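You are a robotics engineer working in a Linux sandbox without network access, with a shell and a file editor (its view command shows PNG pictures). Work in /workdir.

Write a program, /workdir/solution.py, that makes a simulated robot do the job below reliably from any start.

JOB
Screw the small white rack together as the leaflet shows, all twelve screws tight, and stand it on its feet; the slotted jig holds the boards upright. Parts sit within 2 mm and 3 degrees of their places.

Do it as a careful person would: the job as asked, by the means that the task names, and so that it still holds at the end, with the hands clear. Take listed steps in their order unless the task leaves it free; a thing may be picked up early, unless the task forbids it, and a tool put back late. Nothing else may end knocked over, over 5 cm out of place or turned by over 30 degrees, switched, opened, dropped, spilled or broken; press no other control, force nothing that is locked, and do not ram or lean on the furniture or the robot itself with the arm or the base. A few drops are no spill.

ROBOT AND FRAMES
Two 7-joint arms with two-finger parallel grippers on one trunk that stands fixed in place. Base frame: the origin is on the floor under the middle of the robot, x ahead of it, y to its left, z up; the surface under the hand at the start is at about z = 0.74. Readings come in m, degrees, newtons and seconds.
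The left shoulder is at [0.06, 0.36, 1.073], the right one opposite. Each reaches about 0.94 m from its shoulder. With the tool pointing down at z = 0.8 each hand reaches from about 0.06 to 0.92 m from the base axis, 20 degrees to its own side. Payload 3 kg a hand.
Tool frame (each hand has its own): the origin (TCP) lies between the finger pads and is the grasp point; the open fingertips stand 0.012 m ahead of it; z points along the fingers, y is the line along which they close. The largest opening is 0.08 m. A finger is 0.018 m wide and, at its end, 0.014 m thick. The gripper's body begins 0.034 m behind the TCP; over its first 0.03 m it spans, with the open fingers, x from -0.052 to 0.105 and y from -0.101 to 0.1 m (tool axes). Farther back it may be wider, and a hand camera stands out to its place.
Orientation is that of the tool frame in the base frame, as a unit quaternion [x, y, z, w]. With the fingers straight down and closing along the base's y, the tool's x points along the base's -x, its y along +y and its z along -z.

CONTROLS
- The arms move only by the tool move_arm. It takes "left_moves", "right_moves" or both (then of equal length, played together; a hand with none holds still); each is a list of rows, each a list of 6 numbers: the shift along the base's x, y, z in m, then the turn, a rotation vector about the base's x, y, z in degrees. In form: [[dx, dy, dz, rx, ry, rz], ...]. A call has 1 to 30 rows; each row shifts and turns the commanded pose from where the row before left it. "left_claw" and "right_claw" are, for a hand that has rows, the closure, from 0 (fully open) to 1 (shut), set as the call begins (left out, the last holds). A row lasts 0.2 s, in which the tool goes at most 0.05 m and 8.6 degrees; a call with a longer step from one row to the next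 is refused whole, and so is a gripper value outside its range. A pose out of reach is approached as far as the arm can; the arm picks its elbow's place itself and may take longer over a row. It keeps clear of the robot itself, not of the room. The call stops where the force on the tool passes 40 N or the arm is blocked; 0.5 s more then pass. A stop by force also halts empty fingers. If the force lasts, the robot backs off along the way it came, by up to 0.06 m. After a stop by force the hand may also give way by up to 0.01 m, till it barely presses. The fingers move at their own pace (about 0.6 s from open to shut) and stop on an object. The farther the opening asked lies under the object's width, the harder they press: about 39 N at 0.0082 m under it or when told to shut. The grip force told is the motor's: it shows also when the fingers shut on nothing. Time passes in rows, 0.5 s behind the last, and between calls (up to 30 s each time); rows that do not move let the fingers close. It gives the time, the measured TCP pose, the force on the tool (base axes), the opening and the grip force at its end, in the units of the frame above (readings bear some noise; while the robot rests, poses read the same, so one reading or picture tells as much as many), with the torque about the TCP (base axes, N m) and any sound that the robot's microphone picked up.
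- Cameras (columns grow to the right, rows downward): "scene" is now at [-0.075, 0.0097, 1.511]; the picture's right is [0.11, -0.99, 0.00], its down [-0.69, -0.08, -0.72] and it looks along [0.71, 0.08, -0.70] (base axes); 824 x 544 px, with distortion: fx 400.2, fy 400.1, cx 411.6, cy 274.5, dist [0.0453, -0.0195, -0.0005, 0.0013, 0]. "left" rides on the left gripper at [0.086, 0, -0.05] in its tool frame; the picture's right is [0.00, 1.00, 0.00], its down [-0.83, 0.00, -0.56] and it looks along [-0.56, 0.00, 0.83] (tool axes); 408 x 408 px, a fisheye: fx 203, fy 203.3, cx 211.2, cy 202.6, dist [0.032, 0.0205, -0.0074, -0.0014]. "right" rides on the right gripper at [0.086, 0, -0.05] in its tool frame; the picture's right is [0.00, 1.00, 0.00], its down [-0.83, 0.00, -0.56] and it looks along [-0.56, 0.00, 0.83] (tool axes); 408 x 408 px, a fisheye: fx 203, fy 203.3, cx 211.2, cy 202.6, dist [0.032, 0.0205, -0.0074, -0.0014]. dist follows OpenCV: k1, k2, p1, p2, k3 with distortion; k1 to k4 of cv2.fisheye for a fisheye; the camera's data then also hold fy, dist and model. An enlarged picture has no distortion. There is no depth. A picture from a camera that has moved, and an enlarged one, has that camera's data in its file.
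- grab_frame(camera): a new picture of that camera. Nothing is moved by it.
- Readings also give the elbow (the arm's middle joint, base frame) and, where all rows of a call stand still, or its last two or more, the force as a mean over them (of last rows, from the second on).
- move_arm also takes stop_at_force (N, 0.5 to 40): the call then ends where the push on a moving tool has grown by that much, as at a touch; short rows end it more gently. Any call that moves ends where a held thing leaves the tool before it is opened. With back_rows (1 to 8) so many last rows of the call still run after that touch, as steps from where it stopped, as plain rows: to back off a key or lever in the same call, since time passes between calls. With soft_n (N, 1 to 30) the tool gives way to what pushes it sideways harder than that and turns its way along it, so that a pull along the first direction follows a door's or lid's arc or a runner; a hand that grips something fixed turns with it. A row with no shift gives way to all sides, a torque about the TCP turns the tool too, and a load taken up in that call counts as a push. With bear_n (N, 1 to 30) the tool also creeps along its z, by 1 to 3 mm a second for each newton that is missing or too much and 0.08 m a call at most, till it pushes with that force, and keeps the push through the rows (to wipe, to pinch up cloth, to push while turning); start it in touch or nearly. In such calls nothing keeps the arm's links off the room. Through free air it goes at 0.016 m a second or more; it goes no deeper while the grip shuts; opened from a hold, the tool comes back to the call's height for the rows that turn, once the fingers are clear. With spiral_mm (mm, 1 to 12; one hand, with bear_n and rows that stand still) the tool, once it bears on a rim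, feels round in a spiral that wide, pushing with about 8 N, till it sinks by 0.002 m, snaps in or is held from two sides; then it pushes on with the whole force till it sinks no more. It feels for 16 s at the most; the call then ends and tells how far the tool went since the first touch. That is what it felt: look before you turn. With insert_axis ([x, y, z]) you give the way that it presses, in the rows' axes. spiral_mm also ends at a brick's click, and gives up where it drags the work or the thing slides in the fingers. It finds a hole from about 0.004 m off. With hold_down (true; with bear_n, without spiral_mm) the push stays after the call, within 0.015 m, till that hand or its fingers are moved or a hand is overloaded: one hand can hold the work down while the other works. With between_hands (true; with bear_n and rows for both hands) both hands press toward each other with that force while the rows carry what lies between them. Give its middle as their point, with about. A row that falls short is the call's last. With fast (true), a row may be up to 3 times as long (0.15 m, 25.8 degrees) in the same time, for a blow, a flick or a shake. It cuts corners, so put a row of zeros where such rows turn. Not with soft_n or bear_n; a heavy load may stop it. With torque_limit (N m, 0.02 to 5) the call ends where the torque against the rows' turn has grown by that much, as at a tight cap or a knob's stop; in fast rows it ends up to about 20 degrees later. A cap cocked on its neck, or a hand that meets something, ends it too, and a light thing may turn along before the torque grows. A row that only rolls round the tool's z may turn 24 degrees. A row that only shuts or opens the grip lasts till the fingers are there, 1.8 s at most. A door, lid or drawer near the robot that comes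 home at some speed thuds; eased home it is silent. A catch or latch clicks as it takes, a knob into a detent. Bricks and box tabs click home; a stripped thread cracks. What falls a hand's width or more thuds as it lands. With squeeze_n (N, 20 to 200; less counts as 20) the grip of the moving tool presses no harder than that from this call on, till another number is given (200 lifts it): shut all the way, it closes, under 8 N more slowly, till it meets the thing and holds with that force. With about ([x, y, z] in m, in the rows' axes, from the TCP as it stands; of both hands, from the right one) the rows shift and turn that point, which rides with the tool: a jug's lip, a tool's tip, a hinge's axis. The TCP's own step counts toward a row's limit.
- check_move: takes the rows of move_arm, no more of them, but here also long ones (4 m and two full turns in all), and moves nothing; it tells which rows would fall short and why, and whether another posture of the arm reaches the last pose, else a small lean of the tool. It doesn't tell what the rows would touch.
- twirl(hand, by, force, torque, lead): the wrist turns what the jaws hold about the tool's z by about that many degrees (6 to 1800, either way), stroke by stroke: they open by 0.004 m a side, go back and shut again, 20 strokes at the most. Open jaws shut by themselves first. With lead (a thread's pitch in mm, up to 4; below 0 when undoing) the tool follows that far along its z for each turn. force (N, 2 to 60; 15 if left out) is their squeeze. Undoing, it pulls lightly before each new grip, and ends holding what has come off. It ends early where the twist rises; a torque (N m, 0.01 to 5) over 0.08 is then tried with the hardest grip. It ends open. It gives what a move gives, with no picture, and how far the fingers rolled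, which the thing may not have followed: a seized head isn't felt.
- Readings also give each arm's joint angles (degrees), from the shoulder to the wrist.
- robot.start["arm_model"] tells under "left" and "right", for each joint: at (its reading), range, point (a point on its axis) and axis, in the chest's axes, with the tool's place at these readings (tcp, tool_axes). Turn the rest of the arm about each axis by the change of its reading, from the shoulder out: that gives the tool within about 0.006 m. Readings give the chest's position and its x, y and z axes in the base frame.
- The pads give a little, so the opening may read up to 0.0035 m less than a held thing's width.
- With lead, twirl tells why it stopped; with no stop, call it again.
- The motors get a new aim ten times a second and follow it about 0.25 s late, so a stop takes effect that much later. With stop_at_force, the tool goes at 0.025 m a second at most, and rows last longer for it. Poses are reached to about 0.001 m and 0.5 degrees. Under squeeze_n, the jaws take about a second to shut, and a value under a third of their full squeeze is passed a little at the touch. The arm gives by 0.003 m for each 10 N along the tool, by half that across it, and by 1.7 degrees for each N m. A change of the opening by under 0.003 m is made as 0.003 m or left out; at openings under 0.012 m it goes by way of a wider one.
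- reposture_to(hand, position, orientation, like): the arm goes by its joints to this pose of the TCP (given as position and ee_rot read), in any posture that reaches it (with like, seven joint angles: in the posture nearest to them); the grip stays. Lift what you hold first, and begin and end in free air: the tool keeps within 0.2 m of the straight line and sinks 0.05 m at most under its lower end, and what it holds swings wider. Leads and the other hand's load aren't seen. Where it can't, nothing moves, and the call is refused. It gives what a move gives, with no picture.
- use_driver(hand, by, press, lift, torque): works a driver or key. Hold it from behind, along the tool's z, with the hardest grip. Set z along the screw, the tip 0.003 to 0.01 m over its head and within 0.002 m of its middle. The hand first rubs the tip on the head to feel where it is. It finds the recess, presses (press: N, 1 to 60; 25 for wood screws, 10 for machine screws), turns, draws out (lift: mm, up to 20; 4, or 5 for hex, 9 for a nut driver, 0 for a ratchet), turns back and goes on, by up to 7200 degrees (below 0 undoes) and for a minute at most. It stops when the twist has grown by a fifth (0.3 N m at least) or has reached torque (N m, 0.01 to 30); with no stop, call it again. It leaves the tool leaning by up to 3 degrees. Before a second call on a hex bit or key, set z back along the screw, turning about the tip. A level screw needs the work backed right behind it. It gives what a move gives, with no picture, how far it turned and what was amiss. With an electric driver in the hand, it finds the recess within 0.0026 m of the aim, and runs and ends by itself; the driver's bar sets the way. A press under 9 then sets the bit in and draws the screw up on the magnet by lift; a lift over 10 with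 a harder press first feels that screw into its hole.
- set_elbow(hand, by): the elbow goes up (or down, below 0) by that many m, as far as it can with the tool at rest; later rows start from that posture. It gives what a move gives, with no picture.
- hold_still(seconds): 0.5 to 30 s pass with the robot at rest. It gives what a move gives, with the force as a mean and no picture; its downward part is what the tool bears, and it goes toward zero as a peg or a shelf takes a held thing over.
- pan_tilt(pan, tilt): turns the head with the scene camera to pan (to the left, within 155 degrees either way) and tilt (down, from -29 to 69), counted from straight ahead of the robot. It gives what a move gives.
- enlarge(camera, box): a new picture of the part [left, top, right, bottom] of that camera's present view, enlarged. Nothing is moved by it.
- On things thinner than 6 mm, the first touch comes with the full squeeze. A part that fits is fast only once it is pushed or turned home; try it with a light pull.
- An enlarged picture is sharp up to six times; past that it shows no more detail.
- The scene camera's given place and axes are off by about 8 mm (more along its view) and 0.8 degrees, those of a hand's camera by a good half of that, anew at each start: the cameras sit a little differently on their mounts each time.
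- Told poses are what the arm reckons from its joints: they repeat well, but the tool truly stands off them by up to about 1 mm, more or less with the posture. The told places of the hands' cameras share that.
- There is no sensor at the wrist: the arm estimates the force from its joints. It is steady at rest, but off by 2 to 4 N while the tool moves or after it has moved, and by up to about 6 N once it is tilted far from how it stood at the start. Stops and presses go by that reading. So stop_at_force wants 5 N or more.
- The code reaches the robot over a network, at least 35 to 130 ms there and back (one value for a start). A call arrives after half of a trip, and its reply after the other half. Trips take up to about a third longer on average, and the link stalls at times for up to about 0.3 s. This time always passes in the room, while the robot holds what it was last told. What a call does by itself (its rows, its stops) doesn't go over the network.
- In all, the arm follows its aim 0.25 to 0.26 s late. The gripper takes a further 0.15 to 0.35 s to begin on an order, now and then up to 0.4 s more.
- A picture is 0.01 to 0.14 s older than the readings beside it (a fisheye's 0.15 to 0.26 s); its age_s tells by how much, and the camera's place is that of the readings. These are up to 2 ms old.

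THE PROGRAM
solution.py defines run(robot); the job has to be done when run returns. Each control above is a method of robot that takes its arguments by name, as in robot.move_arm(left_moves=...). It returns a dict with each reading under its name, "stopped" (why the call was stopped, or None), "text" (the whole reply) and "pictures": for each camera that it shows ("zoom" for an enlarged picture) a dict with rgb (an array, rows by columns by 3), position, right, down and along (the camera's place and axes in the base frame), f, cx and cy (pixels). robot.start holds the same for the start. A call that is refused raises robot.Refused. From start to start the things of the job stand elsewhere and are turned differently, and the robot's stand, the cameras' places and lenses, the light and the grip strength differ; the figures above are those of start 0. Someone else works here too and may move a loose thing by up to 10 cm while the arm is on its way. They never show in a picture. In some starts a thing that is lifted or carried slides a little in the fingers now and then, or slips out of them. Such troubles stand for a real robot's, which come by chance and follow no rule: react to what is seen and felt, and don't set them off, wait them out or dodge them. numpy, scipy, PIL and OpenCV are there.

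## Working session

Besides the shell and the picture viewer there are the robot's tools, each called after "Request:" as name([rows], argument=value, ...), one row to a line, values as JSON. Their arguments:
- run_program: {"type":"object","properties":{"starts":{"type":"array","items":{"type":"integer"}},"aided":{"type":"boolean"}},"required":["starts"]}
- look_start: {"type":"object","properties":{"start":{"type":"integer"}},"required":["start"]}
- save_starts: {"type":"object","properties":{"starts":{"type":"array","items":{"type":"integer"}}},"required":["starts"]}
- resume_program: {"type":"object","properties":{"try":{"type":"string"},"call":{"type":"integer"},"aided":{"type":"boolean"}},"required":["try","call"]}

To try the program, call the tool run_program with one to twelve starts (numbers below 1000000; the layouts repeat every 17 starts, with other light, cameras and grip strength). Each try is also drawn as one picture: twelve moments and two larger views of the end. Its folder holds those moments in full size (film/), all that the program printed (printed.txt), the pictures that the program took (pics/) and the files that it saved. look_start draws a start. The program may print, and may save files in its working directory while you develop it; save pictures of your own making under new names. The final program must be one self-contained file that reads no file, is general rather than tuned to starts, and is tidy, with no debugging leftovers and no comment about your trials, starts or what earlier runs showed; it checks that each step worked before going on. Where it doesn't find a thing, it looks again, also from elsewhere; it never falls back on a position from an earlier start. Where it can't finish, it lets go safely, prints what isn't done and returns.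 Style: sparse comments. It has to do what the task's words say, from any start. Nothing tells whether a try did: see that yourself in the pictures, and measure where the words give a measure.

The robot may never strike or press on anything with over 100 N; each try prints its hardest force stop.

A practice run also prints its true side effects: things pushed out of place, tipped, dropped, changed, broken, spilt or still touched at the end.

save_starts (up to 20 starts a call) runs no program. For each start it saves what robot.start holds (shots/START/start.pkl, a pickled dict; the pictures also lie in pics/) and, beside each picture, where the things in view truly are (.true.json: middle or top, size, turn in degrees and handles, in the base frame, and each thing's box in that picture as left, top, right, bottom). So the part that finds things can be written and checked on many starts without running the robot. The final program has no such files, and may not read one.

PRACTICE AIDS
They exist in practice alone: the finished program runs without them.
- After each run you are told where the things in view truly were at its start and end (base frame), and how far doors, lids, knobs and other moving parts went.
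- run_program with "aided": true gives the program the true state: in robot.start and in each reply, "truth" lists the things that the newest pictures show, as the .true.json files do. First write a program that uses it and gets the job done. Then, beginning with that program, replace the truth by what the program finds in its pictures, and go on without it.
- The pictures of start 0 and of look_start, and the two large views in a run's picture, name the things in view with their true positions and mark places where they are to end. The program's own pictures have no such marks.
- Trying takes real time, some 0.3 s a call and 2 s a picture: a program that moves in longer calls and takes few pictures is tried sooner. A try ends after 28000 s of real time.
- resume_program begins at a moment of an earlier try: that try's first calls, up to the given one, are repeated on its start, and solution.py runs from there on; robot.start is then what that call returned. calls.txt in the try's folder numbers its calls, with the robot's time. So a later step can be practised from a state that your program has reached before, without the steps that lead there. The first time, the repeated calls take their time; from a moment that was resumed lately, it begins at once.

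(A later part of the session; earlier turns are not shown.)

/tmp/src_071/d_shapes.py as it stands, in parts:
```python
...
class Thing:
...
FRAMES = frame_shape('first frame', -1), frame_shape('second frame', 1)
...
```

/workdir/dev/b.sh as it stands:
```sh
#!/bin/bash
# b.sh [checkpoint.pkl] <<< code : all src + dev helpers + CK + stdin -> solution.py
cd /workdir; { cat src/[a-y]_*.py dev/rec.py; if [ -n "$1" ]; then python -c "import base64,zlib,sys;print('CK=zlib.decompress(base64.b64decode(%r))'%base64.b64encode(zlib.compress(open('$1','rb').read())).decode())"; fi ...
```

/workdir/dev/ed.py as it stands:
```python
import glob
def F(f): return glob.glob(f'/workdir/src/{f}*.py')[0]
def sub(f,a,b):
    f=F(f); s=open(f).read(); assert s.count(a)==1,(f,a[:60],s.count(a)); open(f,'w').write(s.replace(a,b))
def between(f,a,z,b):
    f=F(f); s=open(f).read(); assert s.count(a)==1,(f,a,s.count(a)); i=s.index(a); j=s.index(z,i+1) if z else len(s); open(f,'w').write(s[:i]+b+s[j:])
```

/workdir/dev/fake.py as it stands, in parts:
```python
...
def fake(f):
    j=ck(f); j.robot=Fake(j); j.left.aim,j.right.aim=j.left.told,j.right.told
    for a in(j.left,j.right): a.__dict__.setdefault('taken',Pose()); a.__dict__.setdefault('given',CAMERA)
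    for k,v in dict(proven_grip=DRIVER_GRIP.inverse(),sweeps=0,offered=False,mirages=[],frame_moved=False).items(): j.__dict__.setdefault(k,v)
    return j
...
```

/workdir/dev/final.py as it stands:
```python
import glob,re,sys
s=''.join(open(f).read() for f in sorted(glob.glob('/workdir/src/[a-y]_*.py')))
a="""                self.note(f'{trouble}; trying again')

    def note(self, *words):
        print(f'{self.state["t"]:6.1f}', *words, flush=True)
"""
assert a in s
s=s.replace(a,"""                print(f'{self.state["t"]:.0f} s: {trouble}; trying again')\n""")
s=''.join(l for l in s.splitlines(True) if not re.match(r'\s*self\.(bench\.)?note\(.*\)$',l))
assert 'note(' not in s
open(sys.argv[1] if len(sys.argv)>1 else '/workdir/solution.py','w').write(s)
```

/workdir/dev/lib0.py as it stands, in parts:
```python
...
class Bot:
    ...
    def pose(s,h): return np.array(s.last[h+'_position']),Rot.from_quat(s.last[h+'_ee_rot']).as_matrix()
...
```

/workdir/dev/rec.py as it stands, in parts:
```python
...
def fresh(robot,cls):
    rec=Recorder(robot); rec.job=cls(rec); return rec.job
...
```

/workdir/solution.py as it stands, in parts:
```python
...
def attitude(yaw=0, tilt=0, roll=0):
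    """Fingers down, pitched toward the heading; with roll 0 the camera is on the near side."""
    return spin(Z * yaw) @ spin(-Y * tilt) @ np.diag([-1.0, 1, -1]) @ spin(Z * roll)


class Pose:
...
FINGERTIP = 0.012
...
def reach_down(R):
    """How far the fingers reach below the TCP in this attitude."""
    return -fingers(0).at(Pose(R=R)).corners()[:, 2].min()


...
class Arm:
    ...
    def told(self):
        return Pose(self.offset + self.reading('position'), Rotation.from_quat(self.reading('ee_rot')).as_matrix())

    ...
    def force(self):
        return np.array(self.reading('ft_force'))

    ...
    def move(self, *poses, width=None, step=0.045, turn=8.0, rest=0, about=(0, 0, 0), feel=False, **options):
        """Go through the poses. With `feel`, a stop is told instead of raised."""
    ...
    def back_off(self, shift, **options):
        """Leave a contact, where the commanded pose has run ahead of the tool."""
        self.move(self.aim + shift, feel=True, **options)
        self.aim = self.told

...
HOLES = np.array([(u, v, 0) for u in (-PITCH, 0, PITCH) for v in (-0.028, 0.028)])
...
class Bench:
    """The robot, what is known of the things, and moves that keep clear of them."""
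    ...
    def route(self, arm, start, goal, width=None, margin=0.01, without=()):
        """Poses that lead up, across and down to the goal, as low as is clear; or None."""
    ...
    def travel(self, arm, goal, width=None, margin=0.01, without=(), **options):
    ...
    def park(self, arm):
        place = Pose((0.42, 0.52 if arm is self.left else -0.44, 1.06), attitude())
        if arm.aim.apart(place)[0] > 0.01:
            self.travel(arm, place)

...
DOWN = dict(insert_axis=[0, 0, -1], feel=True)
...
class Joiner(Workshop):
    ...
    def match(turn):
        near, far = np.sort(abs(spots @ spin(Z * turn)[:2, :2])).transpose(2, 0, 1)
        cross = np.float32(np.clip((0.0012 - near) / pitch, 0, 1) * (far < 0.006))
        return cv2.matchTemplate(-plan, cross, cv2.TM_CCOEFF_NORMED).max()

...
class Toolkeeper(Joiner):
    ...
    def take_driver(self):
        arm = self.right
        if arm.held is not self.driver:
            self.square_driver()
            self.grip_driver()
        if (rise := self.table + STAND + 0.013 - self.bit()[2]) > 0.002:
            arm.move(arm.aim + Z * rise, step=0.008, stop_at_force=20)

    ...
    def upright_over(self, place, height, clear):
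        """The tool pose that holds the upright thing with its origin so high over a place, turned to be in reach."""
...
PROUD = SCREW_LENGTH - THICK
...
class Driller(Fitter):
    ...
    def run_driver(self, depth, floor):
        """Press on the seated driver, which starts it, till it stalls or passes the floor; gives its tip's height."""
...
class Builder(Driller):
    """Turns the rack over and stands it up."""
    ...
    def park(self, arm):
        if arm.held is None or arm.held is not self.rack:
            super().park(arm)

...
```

Request:
run_program(starts=[177,180,183,184], aided=true)

```text
start 177: the program crashed; ended at 1175 s after 891 calls; force stops 0; side effects: none; picture: runs/073_start177/film.png
truly, at the start (base frame, m): small ladder frame middle [0.722, 0.014, 0.747], turned 79.0 degrees; small shelf board middle [0.842, 0.465, 0.795], turned -2.0 degrees; small shelf board middle [0.84, 0.415, 0.795], turned -2.0 degrees; small shelf board middle [0.838, 0.365, 0.795], turned -2.0 degrees; small ladder frame middle [0.876, 0.261, 0.765], turned -177.0 degrees; shelf board insert middle [0.838, 0.34, 0.755], turned -92.0 degrees
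truly, at the end (base frame, m): small ladder frame middle [0.726, 0.025, 0.925], turned 98.0 degrees; small shelf board middle [0.715, 0.104, 0.833], turned -81.0 degrees; small shelf board middle [0.729, 0.005, 0.833], turned -81.0 degrees; small shelf board middle [0.742, -0.094, 0.833], turned -81.0 degrees; small ladder frame middle [0.876, 0.261, 0.765], turned -177.0 degrees; black screw middle [0.769, -0.091, 0.917], turned -111.0 degrees; black screw middle [0.75, -0.415, 0.743], turned -117.0 degrees; black screw middle [0.81, -0.422, 0.743], turned -121.0 degrees; black screw middle [0.839, -0.377, 0.751], turned -166.0 degrees; black screw middle [0.852, -0.41, 0.743], turned -169.0 degrees; electric cross screwdriver middle [0.922, -0.254, 0.901], turned -90.0 degrees; cross screwdriver middle [0.925, -0.345, 0.843], turned -90.0 degrees; way bar (green end pushed in: it drives in; red: o middle [0.917, -0.255, 0.85], slid to 0.005 (shut -0.005, open 0.005); electric cross screwdriver shaft middle [0.923, -0.255, 0.797], turned to -16576.0 degrees (shut 0.0, open 360.0); screw holder middle [0.83, -0.3, 0.775], turned -90.0 degrees; rack leaflet middle [1.103, -0.098, 0.873], turned -86.0 degrees
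truly, parts that move: desk fan speed dial turns from 0 (shut) to 120 (open) degrees: 0 at the start, 0 to 0 on the way, 0 at the end; way bar (green end pushed in: it drives in; red: o slides from -5 (shut) to 5 (open) mm: 5 at the start, 5 to 5 on the way, 5 at the end; electric cross screwdriver shaft turns from 0 (shut) to 360 (open) degrees: -0.1 at the start, -16576 to -0.1 on the way, -16576 at the end
891 1174 first frame tight [0, 1, 2, 3, 4, 5]
Traceback (most recent call last):
  File "solution.py", line 2853, in run
    raise RuntimeError('test only')
RuntimeError: test only

start 180: the program crashed; ended at 1172 s after 862 calls; force stops 0; side effects: none; picture: runs/073_start180/film.png
truly, at the start (base frame, m): small ladder frame middle [0.645, 0.0, 0.747], turned -90.0 degrees; small shelf board middle [0.712, 0.47, 0.795], turned 0.0 degrees; small shelf board middle [0.712, 0.42, 0.795], turned 0.0 degrees; small shelf board middle [0.712, 0.37, 0.795], turned 0.0 degrees; small ladder frame middle [0.713, 0.263, 0.765], turned 0.0 degrees; black screw middle [0.589, -0.195, 0.743], turned -160.0 degrees; black screw middle [0.664, -0.181, 0.743], turned -3.0 degrees; black screw middle [0.623, -0.187, 0.743], turned -175.0 degrees; electric cross screwdriver middle [0.822, -0.256, 0.901], turned -90.0 degrees; cross screwdriver middle [0.824, -0.345, 0.843], turned -90.0 degrees; way bar (green end pushed in: it drives in; red: o middle [0.817, -0.256, 0.85], slid to 0.005 (shut -0.005, open 0.005); screw holder middle [0.73, -0.3, 0.775], turned -90.0 degrees; electric cross screwdriver shaft middle [0.823, -0.255, 0.797], turned to -0.1 degrees (shut 0.0, open 360.0); shelf board insert middle [0.712, 0.345, 0.755], turned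 -90.0 degrees; slotted jig middle [0.803, -0.024, 0.76], turned -95.0 degrees
truly, at the end (base frame, m): small ladder frame middle [0.61, 0.005, 0.747], turned -91.0 degrees; small shelf board middle [0.609, -0.076, 0.839], turned 63.0 degrees; small shelf board middle [0.611, 0.024, 0.839], turned -79.0 degrees; small shelf board middle [0.612, 0.124, 0.839], turned 68.0 degrees; small ladder frame middle [0.61, 0.004, 0.931], turned -91.0 degrees; black screw middle [0.773, -0.194, 0.743], turned 111.0 degrees; black screw middle [0.589, -0.195, 0.743], turned -160.0 degrees; black screw middle [0.664, -0.181, 0.743], turned -3.0 degrees; black screw middle [0.623, -0.187, 0.743], turned -175.0 degrees; black screw middle [0.775, -0.231, 0.751], turned -81.0 degrees; black screw middle [0.815, -0.193, 0.743], turned -29.0 degrees; black screw middle [0.771, -0.274, 0.751], turned -154.0 degrees; electric cross screwdriver middle [0.826, -0.258, 0.901], turned -90.0 degrees; cross screwdriver middle [0.824, -0.349, 0.843], turned -90.0 degrees; way bar (green end pushed in: it drives in; red: o middle [0.82, -0.258, 0.851], slid to 0.005 (shut -0.005, open 0.005); electric cross screwdriver shaft middle [0.824, -0.259, 0.797], turned to -15775.2 degrees (shut 0.0, open 360.0)
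truly, parts that move: way bar (green end pushed in: it drives in; red: o slides from -5 (shut) to 5 (open) mm: 5 at the start, 5 to 5 on the way, 5 at the end; electric cross screwdriver shaft turns from 0 (shut) to 360 (open) degrees: -0.1 at the start, -15775.2 to -0.1 on the way, -15775.2 at the end
675 882 rack made
708 948 dropped at [ 0.6891 -0.0262  0.9381]
748 988 awkward 8 [array([ 0.6793, -0.0619,  0.744 ])] of 8
765 1027 awkward 7 [] of 8
775 1052 cleared
808 1097 set again
862 1171 tight [2, 3]
Traceback (most recent call last):
  File "solution.py", line 2853, in run
    raise RuntimeError('test only')
RuntimeError: test only

start 183: the program crashed; ended at 1203 s after 911 calls; force stops 0; side effects: none; picture: runs/073_start183/film.png
truly, at the start (base frame, m): small ladder frame middle [0.695, 0.0, 0.747], turned -90.0 degrees; small shelf board middle [0.793, 0.463, 0.795], turned -1.0 degrees; small shelf board middle [0.792, 0.413, 0.795], turned -1.0 degrees; small shelf board middle [0.79, 0.363, 0.795], turned -1.0 degrees; small ladder frame middle [0.788, 0.256, 0.765], turned -1.0 degrees; electric cross screwdriver middle [0.872, -0.256, 0.901], turned -90.0 degrees; cross screwdriver middle [0.874, -0.345, 0.843], turned -90.0 degrees; screw holder middle [0.78, -0.3, 0.775], turned -90.0 degrees; way bar (green end pushed in: it drives in; red: o middle [0.867, -0.256, 0.85], slid to 0.005 (shut -0.005, open 0.005); slotted jig middle [0.847, 0.024, 0.76], turned -88.0 degrees; shelf board insert middle [0.79, 0.338, 0.755], turned -91.0 degrees
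truly, at the end (base frame, m): small ladder frame middle [0.662, 0.003, 0.747], turned -90.0 degrees; small shelf board middle [0.663, -0.077, 0.839], turned 6.0 degrees; small shelf board middle [0.663, 0.023, 0.839], turned 9.0 degrees; small shelf board middle [0.662, 0.123, 0.839], turned 50.0 degrees; small ladder frame middle [0.663, 0.003, 0.931], turned -90.0 degrees; black screw middle [0.82, -0.181, 0.743], turned 174.0 degrees; black screw middle [0.783, -0.29, 0.751], turned -18.0 degrees; black screw middle [0.77, -0.182, 0.743], turned -61.0 degrees; black screw middle [0.814, -0.22, 0.751], turned -16.0 degrees; black screw middle [0.821, -0.313, 0.751], turned 38.0 degrees; black screw middle [0.82, -0.343, 0.751], turned 3.0 degrees; black screw middle [0.794, -0.342, 0.751], turned -18.0 degrees; electric cross screwdriver middle [0.871, -0.254, 0.901], turned -90.0 degrees; cross screwdriver middle [0.873, -0.345, 0.843], turned -90.0 degrees; way bar (green end pushed in: it drives in; red: o middle [0.867, -0.255, 0.85], slid to 0.005 (shut -0.005, open 0.005); electric cross screwdriver shaft middle [0.873, -0.255, 0.797], turned to -14226.7 degrees (shut 0.0, open 360.0)
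truly, parts that move: way bar (green end pushed in: it drives in; red: o slides from -5 (shut) to 5 (open) mm: 5 at the start, 5 to 5 on the way, 5 at the end; electric cross screwdriver shaft turns from 0 (shut) to 360 (open) degrees: -0.1 at the start, -14226.7 to -0.1 on the way, -14226.7 at the end
667 831 rack made
741 947 dropped at [ 0.7416 -0.0262  0.9387]
807 1016 awkward 6 [array([0.7719, 0.0068, 0.7446])] of 8
822 1069 awkward 5 [] of 8
831 1093 cleared
864 1137 set again
911 1203 tight [2, 3]
Traceback (most recent call last):
  File "solution.py", line 2853, in run
    raise RuntimeError('test only')
RuntimeError: test only

start 184: the program crashed; ended at 1126 s after 859 calls; force stops 0; side effects: none; picture: runs/073_start184/film.png
truly, at the start (base frame, m): small ladder frame middle [0.645, 0.05, 0.747], turned -90.0 degrees; small shelf board middle [0.758, 0.499, 0.795], turned 1.0 degrees; small shelf board middle [0.759, 0.449, 0.795], turned 1.0 degrees; small shelf board middle [0.759, 0.399, 0.795], turned 1.0 degrees; small ladder frame middle [0.726, 0.299, 0.765], turned 177.0 degrees; black screw middle [0.602, -0.369, 0.743], turned 172.0 degrees; cross screwdriver middle [0.824, -0.295, 0.843], turned -90.0 degrees; electric cross screwdriver middle [0.822, -0.206, 0.901], turned -90.0 degrees; way bar (green end pushed in: it drives in; red: o middle [0.817, -0.206, 0.85], slid to 0.005 (shut -0.005, open 0.005); screw holder middle [0.73, -0.25, 0.775], turned -90.0 degrees; slotted jig middle [0.789, 0.045, 0.76], turned -88.0 degrees; shelf board insert middle [0.76, 0.374, 0.755], turned -89.0 degrees
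truly, at the end (base frame, m): small ladder frame middle [0.615, 0.046, 0.747], turned -90.0 degrees; small shelf board middle [0.615, -0.034, 0.839], turned 58.0 degrees; small shelf board middle [0.615, 0.066, 0.839], turned -72.0 degrees; small shelf board middle [0.615, 0.165, 0.839], turned 69.0 degrees; small ladder frame middle [0.615, 0.046, 0.931], turned -90.0 degrees; black screw middle [0.66, -0.137, 0.743], turned -113.0 degrees; black screw middle [0.799, -0.354, 0.743], turned 113.0 degrees; black screw middle [0.794, -0.139, 0.743], turned -96.0 degrees; black screw middle [0.753, -0.131, 0.743], turned 6.0 degrees; black screw middle [0.775, -0.175, 0.751], turned -102.0 degrees; black screw middle [0.749, -0.277, 0.751], turned 42.0 degrees; black screw middle [0.77, -0.314, 0.751], turned 127.0 degrees; electric cross screwdriver middle [0.823, -0.205, 0.901], turned -90.0 degrees; cross screwdriver middle [0.825, -0.298, 0.843], turned -90.0 degrees; way bar (green end pushed in: it drives in; red: o middle [0.818, -0.205, 0.85], slid to 0.005 (shut -0.005, open 0.005); electric cross screwdriver shaft middle [0.824, -0.206, 0.797], turned to -15972.9 degrees (shut 0.0, open 360.0)
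truly, parts that move: way bar (green end pushed in: it drives in; red: o slides from -5 (shut) to 5 (open) mm: 5 at the start, 5 to 5 on the way, 5 at the end; electric cross screwdriver shaft turns from 0 (shut) to 360 (open) degrees: -0.1 at the start, -15972.9 to -0.1 on the way, -15972.9 at the end
650 800 rack made
686 860 dropped at [0.6256 0.0166 0.9381]
748 929 awkward 5 [array([0.6038, 0.0298, 0.7439])] of 8
765 987 awkward 4 [] of 8
775 1012 cleared
810 1060 set again
859 1126 tight [2, 3]
Traceback (most recent call last):
  File "solution.py", line 2853, in run
    raise RuntimeError('test only')
RuntimeError: test only
```

```bash
cd /workdir; cp /tmp/solution_073.py solution.py
```

```text
(no output)
```

```bash
cd /workdir; cmp solution.py /tmp/solution_073.py && echo same; diff runs/071_start175/solution.py solution.py; python3 -m py_compile solution.py && echo compiles; grep -nE "self\.note|open\(|pickle|truth|test only|import time|sleep" solution.py; head -20 solution.py; tail -16 solution.py
grep -h "trying again" runs/073_start177/notes.txt
python3 - <<'E'
import re,glob,cv2,numpy as np,runpy
print('run' in runpy.run_path('solution.py'))
rows=[]
for l in open('runs/073_start177/moves.txt'):
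    m=re.match(r'(\d+) move_arm r (\[.*?\]) q (\[.*?\]) F (\[.*?\]) w (\S+)',l)
    if m: rows.append((int(m[1]),np.array(eval(m[2])),np.array(eval(m[4])),float(m[5])))
print('lift shortfall mm',[round(float(np.linalg.norm(c[1]-b[1]-[0,0,0.022])*1e3),1) for a,b,c in zip(rows,rows[1:],rows[2:]) if abs(a[2][2])>18 and 0.036<a[3]<0.045 and c[1][2]-b[1][2]>0.005 and c[0]==a[0]+2])
ims=[]
for s in range(175,187):
    im=cv2.imread(sorted(glob.glob(f'runs/071_start{s}/film/11_*.png'))[-1]); h,w=im.shape[:2]
    im=cv2.resize(im[int(h*.2):int(h*.68),int(w*.24):int(w*.8)],(460,262)); cv2.putText(im,str(s),(4,18),0,.6,(0,255,255),2); ims.append(im)
cv2.imwrite('/tmp/ends.png',np.vstack([np.hstack(ims[k:k+3]) for k in range(0,12,3)]))
E
```

```text
same
2476c2476,2477
<         arm.move(arm.aim + Z * 0.022)
---
>         # The arm has given under the press, and part of this lift only takes that up.
>         arm.move(arm.aim + Z * 0.022, feel=True)
compiles
"""Assemble the desk rack: boards into the jig, frames on top, twelve screws, then stand it up."""
import contextlib
import itertools

import cv2
import numpy as np
from scipy.optimize import least_squares
from scipy.spatial.transform import Rotation

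X, Y, Z = np.eye(3)


class Trouble(Exception):
    """A step did not work out."""


class Bump(Trouble):
    """A move was stopped or fell short."""


                ('see that the rack stands', self.check_rack, 2)]


def run(robot):
    builder = Builder(robot)
    steps = builder.steps()
    for number, (_, step, tries) in enumerate(steps):
        try:
            builder.persist(step, tries=tries)
        except Exception as trouble:
            for arm in (builder.right, builder.left):
                    builder.let_go(arm)
            print(f'Stopped: {trouble}. Not done:', '; '.join(dict.fromkeys(name for name, *_ in steps[number:])))
            return
    print('The rack is screwed together and stands on its feet.')
1042.4 #783 the right arm fell short by 12 mm, 1 degrees; trying again
True
lift shortfall mm [10.7, 8.2, 13.2, 10.2, 9.0, 11.4, 11.5]
```

View /tmp/ends.png

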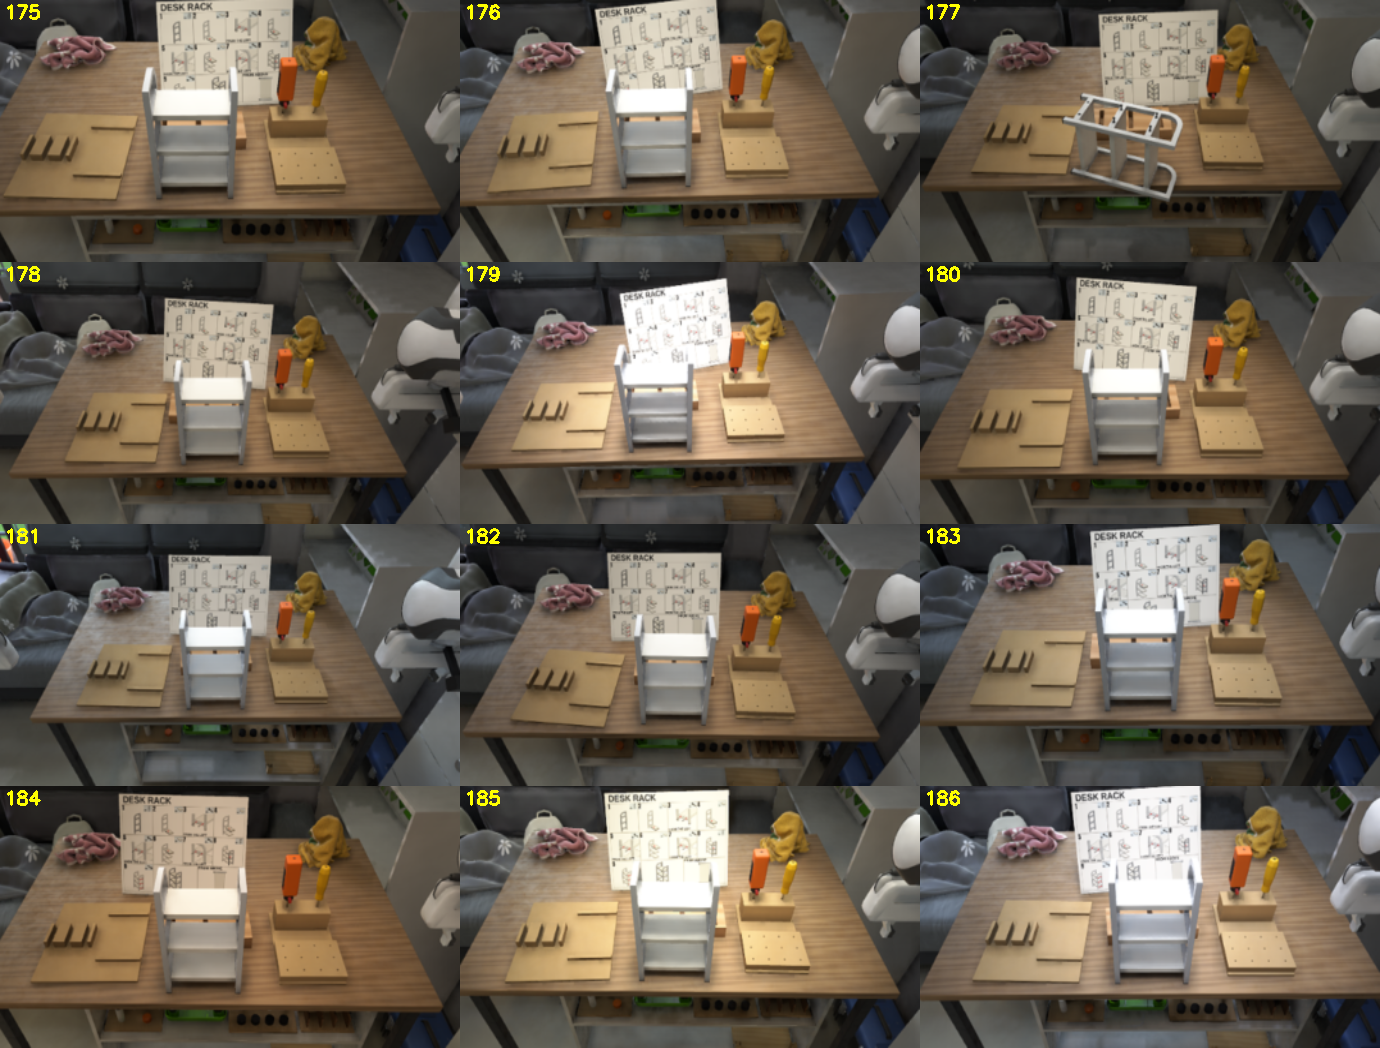

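```bash
cd /workdir; grep -E "^78[0-4] " runs/073_start177/moves.txt | sed 's/ q \[[^]]*\]//'; python3 - <<'E'
exec(open('/workdir/dev/ed.py').read())
sub('j_d',"        arm.move(arm.aim + Z * 0.022, feel=True)\n","        arm.back_off(Z * 0.022)\n")
E
python3 dev/final.py; diff /tmp/solution_071.py solution.py; cp solution.py /tmp/solution_074.py
cat > /tmp/s3.py <<'E'
exec(open('/workdir/dev/fake.py').read())
Bench.note=lambda s,*a: None
j=fake('/workdir/runs/049_start54/ck_8.pkl'); j.robot.next_width=[0.040]; j.loose=list(range(6)); j.park(j.left); j.take_driver(); arm=j.right
for shift in (np.zeros(3),np.array([0.72,0.004,0.938])-j.frame.pose.p):
    for t in j.things:
        if t is not j.driver: t.pose=t.pose+shift
    out=[]
    for k in range(6):
        hover=j.upright_over(j.frame.pose(HOLES[k]),PROUD+0.014,0.035)
        for low in (0.014,0.026):
            way=j.route(arm,hover-Z*low,hover,arm.width,0.005)
            out.append(way and (round(float(max(p.p[2] for p in way)-hover.p[2])*1e3),round(float(max(np.linalg.norm((p.p-hover.p)[:2]) for p in way))*1e3)))
    print('mm over hover, mm aside',out)
E
OMP_NUM_THREADS=1 timeout 40 python3 -u /tmp/s3.py
dev/b.sh <<'E'
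def run(robot):
    j=Builder(robot); arm=j.right; arm.grip=Pose(Z*FINGERTIP); j.park(j.left)
    R=attitude(20,25); low=Pose(np.array([0.722,0.014,0.754])+Z*(0.003+reach_down(R)),R); hover=low+Z*0.03
    back=arm.back_off
    for less in (0,0.008):
        def logged(shift,**o):
            z=arm.told.p[2]; back(shift-Z*less*('step' in o),**o); print(' asked',round(shift[2]*1e3),'rose',round((arm.told.p[2]-z)*1e3,1),'F',arm.force[2])
        arm.back_off=logged
        j.travel(arm,hover,width=0,rest=2); arm.move(low,step=0.008); arm.move(rest=5,bear_n=5,**DOWN)
        j.run_driver(0.001,0.7)
        arm.move(hover,rest=2); print('next move off by',((arm.told.p-hover.p)*1e3).round(1),flush=True)
    raise RuntimeError('test only')
E
```

```text
780 move_arm r [0.7549, 0.0086, 1.1244] F [-3.0, -3.0, 24.0] w 0.042  
781 move_arm r [0.7559, 0.0085, 1.1242] F [-1.8, -2.5, 9.2] w 0.042  
782 move_arm r [0.7568, 0.0081, 1.133] F [-1.2, -2.9, -9.7] w 0.042  
783 move_arm r [0.7579, 0.0069, 1.145] F [-2.5, -2.5, -9.1] w 0.042  
784 move_arm r [0.7304, 0.0036, 1.3075] F [-3.8, -2.2, -6.3] w 0.042  
2476c2476,2477
<         arm.move(arm.aim + Z * 0.022)
---
>         # The arm has given under the press, and part of this lift only takes that up.
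>         arm.back_off(Z * 0.022)
mm over hover, mm aside [(0, 0), (0, 0), (0, 0), (0, 0), (0, 0), (0, 0), (0, 0), (0, 0), (0, 0), (0, 0), (0, 0), (0, 0)]
mm over hover, mm aside [(14, 0), (14, 0), (14, 0), (14, 0), (14, 0), (14, 0), (14, 0), (14, 0), (14, 0), (14, 0), (14, 0), (14, 0)]
```

Request:
run_program(starts=[177], aided=true)

```text
start 177: the program crashed; ended at 13 s after 6 calls; force stops 0; side effects: dr frame l is still touched; picture: runs/074_start177/film.png
truly, at the start (base frame, m): small ladder frame middle [0.722, 0.014, 0.747], turned 79.0 degrees; small shelf board middle [0.842, 0.465, 0.795], turned -2.0 degrees; small shelf board middle [0.84, 0.415, 0.795], turned -2.0 degrees; small shelf board middle [0.838, 0.365, 0.795], turned -2.0 degrees; small ladder frame middle [0.876, 0.261, 0.765], turned -177.0 degrees; shelf board insert middle [0.838, 0.34, 0.755], turned -92.0 degrees
truly, at the end (base frame, m): small ladder frame middle [0.722, 0.011, 0.747], turned 79.0 degrees; small shelf board middle [0.842, 0.465, 0.795], turned -2.0 degrees; small shelf board middle [0.84, 0.415, 0.795], turned -2.0 degrees; small shelf board middle [0.838, 0.365, 0.795], turned -2.0 degrees; small ladder frame middle [0.876, 0.261, 0.765], turned -177.0 degrees; black screw middle [0.87, -0.181, 0.743], turned -123.0 degrees; black screw middle [0.866, -0.236, 0.751], turned 138.0 degrees; slotted jig middle [0.89, 0.005, 0.76], turned -89.0 degrees; screw holder middle [0.83, -0.3, 0.775], turned -90.0 degrees; way bar (green end pushed in: it drives in; red: o middle [0.917, -0.256, 0.85], slid to 0.005 (shut -0.005, open 0.005); shelf board insert middle [0.838, 0.34, 0.755], turned -92.0 degrees; electric cross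 screwdriver middle [0.922, -0.256, 0.901], turned -90.0 degrees; rack leaflet middle [1.103, -0.098, 0.873], turned -86.0 degrees; cross screwdriver middle [0.924, -0.345, 0.843], turned -90.0 degrees
truly, parts that move: way bar (green end pushed in: it drives in; red: o slides from -5 (shut) to 5 (open) mm: 5 at the start, 5 to 5 on the way, 5 at the end
Traceback (most recent call last):
  File "solution.py", line 2827, in run
    j.run_driver(0.001,0.7)
    ~~~~~~~~~~~~^^^^^^^^^^^
  File "solution.py", line 2509, in run_driver
    self.note('run', (self.bit()[2] - self.frame.pose.p[2]) * 1e3, arm.force, arm.reading('wrist_torque'))
                                      ^^^^^^^^^^
AttributeError: 'Builder' object has no attribute 'frame'. Did you mean: 'rake'?
```

```bash
cd /workdir; cp /tmp/solution_074.py solution.py; python3 -c "import runpy; print('run' in runpy.run_path('solution.py'))"; diff runs/071_start175/solution.py solution.py; grep -cE "self\.note|open\(|pickle|truth|test only" solution.py
```

```text
True
2476c2476,2477
<         arm.move(arm.aim + Z * 0.022)
---
>         # The arm has given under the press, and part of this lift only takes that up.
>         arm.back_off(Z * 0.022)
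0
```

```bash
cd /workdir; dev/b.sh <<'E'
def run(robot):
    j=fresh(robot,Builder); arm=j.right; arm.grip=Pose(Z*FINGERTIP); j.park(j.left)
    j.frame=Thing(FRAMES[0],Pose((0.722,0.014,0.754)))
    R=attitude(20,25); low=Pose(np.array([0.722,0.014,0.754])+Z*(0.003+reach_down(R)),R); hover=low+Z*0.03
    back=arm.back_off
    for less in (0,0.008):
        def logged(shift,**o):
            shift=shift-Z*less*('step' in o)
            z=arm.told.p[2]; back(shift,**o); print(' asked',round(shift[2]*1e3),'rose',round((arm.told.p[2]-z)*1e3,1),'F',arm.force[2])
        arm.back_off=logged
        j.travel(arm,hover,width=0,rest=2); arm.move(low,step=0.008); arm.move(rest=5,bear_n=5,**DOWN)
        j.run_driver(0.001,0.7)
        arm.move(hover,rest=2); print('next move off by',((arm.told.p-hover.p)*1e3).round(1),flush=True)
    raise RuntimeError('test only')
E
```

```text
(no output)
```

Request:
run_program(starts=[177], aided=true)

```text
start 177: the program crashed; ended at 27 s after 17 calls; force stops 1, the hardest at 67 N; side effects: none; picture: runs/075_start177/film.png
truly, at the start (base frame, m): small ladder frame middle [0.722, 0.014, 0.747], turned 79.0 degrees; small shelf board middle [0.842, 0.465, 0.795], turned -2.0 degrees; small shelf board middle [0.84, 0.415, 0.795], turned -2.0 degrees; small shelf board middle [0.838, 0.365, 0.795], turned -2.0 degrees; small ladder frame middle [0.876, 0.261, 0.765], turned -177.0 degrees; shelf board insert middle [0.838, 0.34, 0.755], turned -92.0 degrees
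truly, at the end (base frame, m): small ladder frame middle [0.722, 0.005, 0.747], turned 79.0 degrees; small shelf board middle [0.842, 0.465, 0.795], turned -2.0 degrees; small shelf board middle [0.84, 0.415, 0.795], turned -2.0 degrees; small shelf board middle [0.838, 0.365, 0.795], turned -2.0 degrees; small ladder frame middle [0.876, 0.261, 0.765], turned -177.0 degrees; black screw middle [0.87, -0.181, 0.743], turned -123.0 degrees; black screw middle [0.792, -0.189, 0.743], turned 115.0 degrees; black screw middle [0.866, -0.236, 0.751], turned 138.0 degrees; slotted jig middle [0.89, 0.005, 0.76], turned -89.0 degrees; electric cross screwdriver shaft middle [0.923, -0.255, 0.797], turned to -0.1 degrees (shut 0.0, open 360.0); way bar (green end pushed in: it drives in; red: o middle [0.917, -0.256, 0.85], slid to 0.005 (shut -0.005, open 0.005); screw holder middle [0.83, -0.3, 0.775], turned -90.0 degrees; electric cross screwdriver middle [0.922, -0.256, 0.901], turned -90.0 degrees; shelf board insert middle [0.838, 0.34, 0.755], turned -92.0 degrees; rack leaflet middle [1.103, -0.098, 0.873], turned -86.0 degrees; cross screwdriver middle [0.924, -0.345, 0.843], turned -90.0 degrees
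truly, parts that move: way bar (green end pushed in: it drives in; red: o slides from -5 (shut) to 5 (open) mm: 5 at the start, 5 to 5 on the way, 5 at the end; electric cross screwdriver shaft turns from 0 (shut) to 360 (open) degrees: -0.1 at the start, -0.1 to -0.1 on the way, -0.1 at the end
 asked 12 rose 0.0 F 7.3
 asked 22 rose 14.8 F -2.9
next move off by [ 0.4 -0.1  0.4]
 asked 4 rose 0.2 F -3.7
 asked 22 rose 20.8 F -3.6
next move off by [-0.5  0.   0.8]
Traceback (most recent call last):
  File "solution.py", line 2831, in run
    raise RuntimeError('test only')
RuntimeError: test only
```

```bash
cd /workdir; cp /tmp/solution_074.py solution.py; python3 -c "import runpy; print('run' in runpy.run_path('solution.py'))"; diff runs/071_start175/solution.py solution.py; grep -cE "self\.note|open\(|pickle|truth|test only" solution.py
```

```text
True
2476c2476,2477
<         arm.move(arm.aim + Z * 0.022)
---
>         # The arm has given under the press, and part of this lift only takes that up.
>         arm.back_off(Z * 0.022)
0
```

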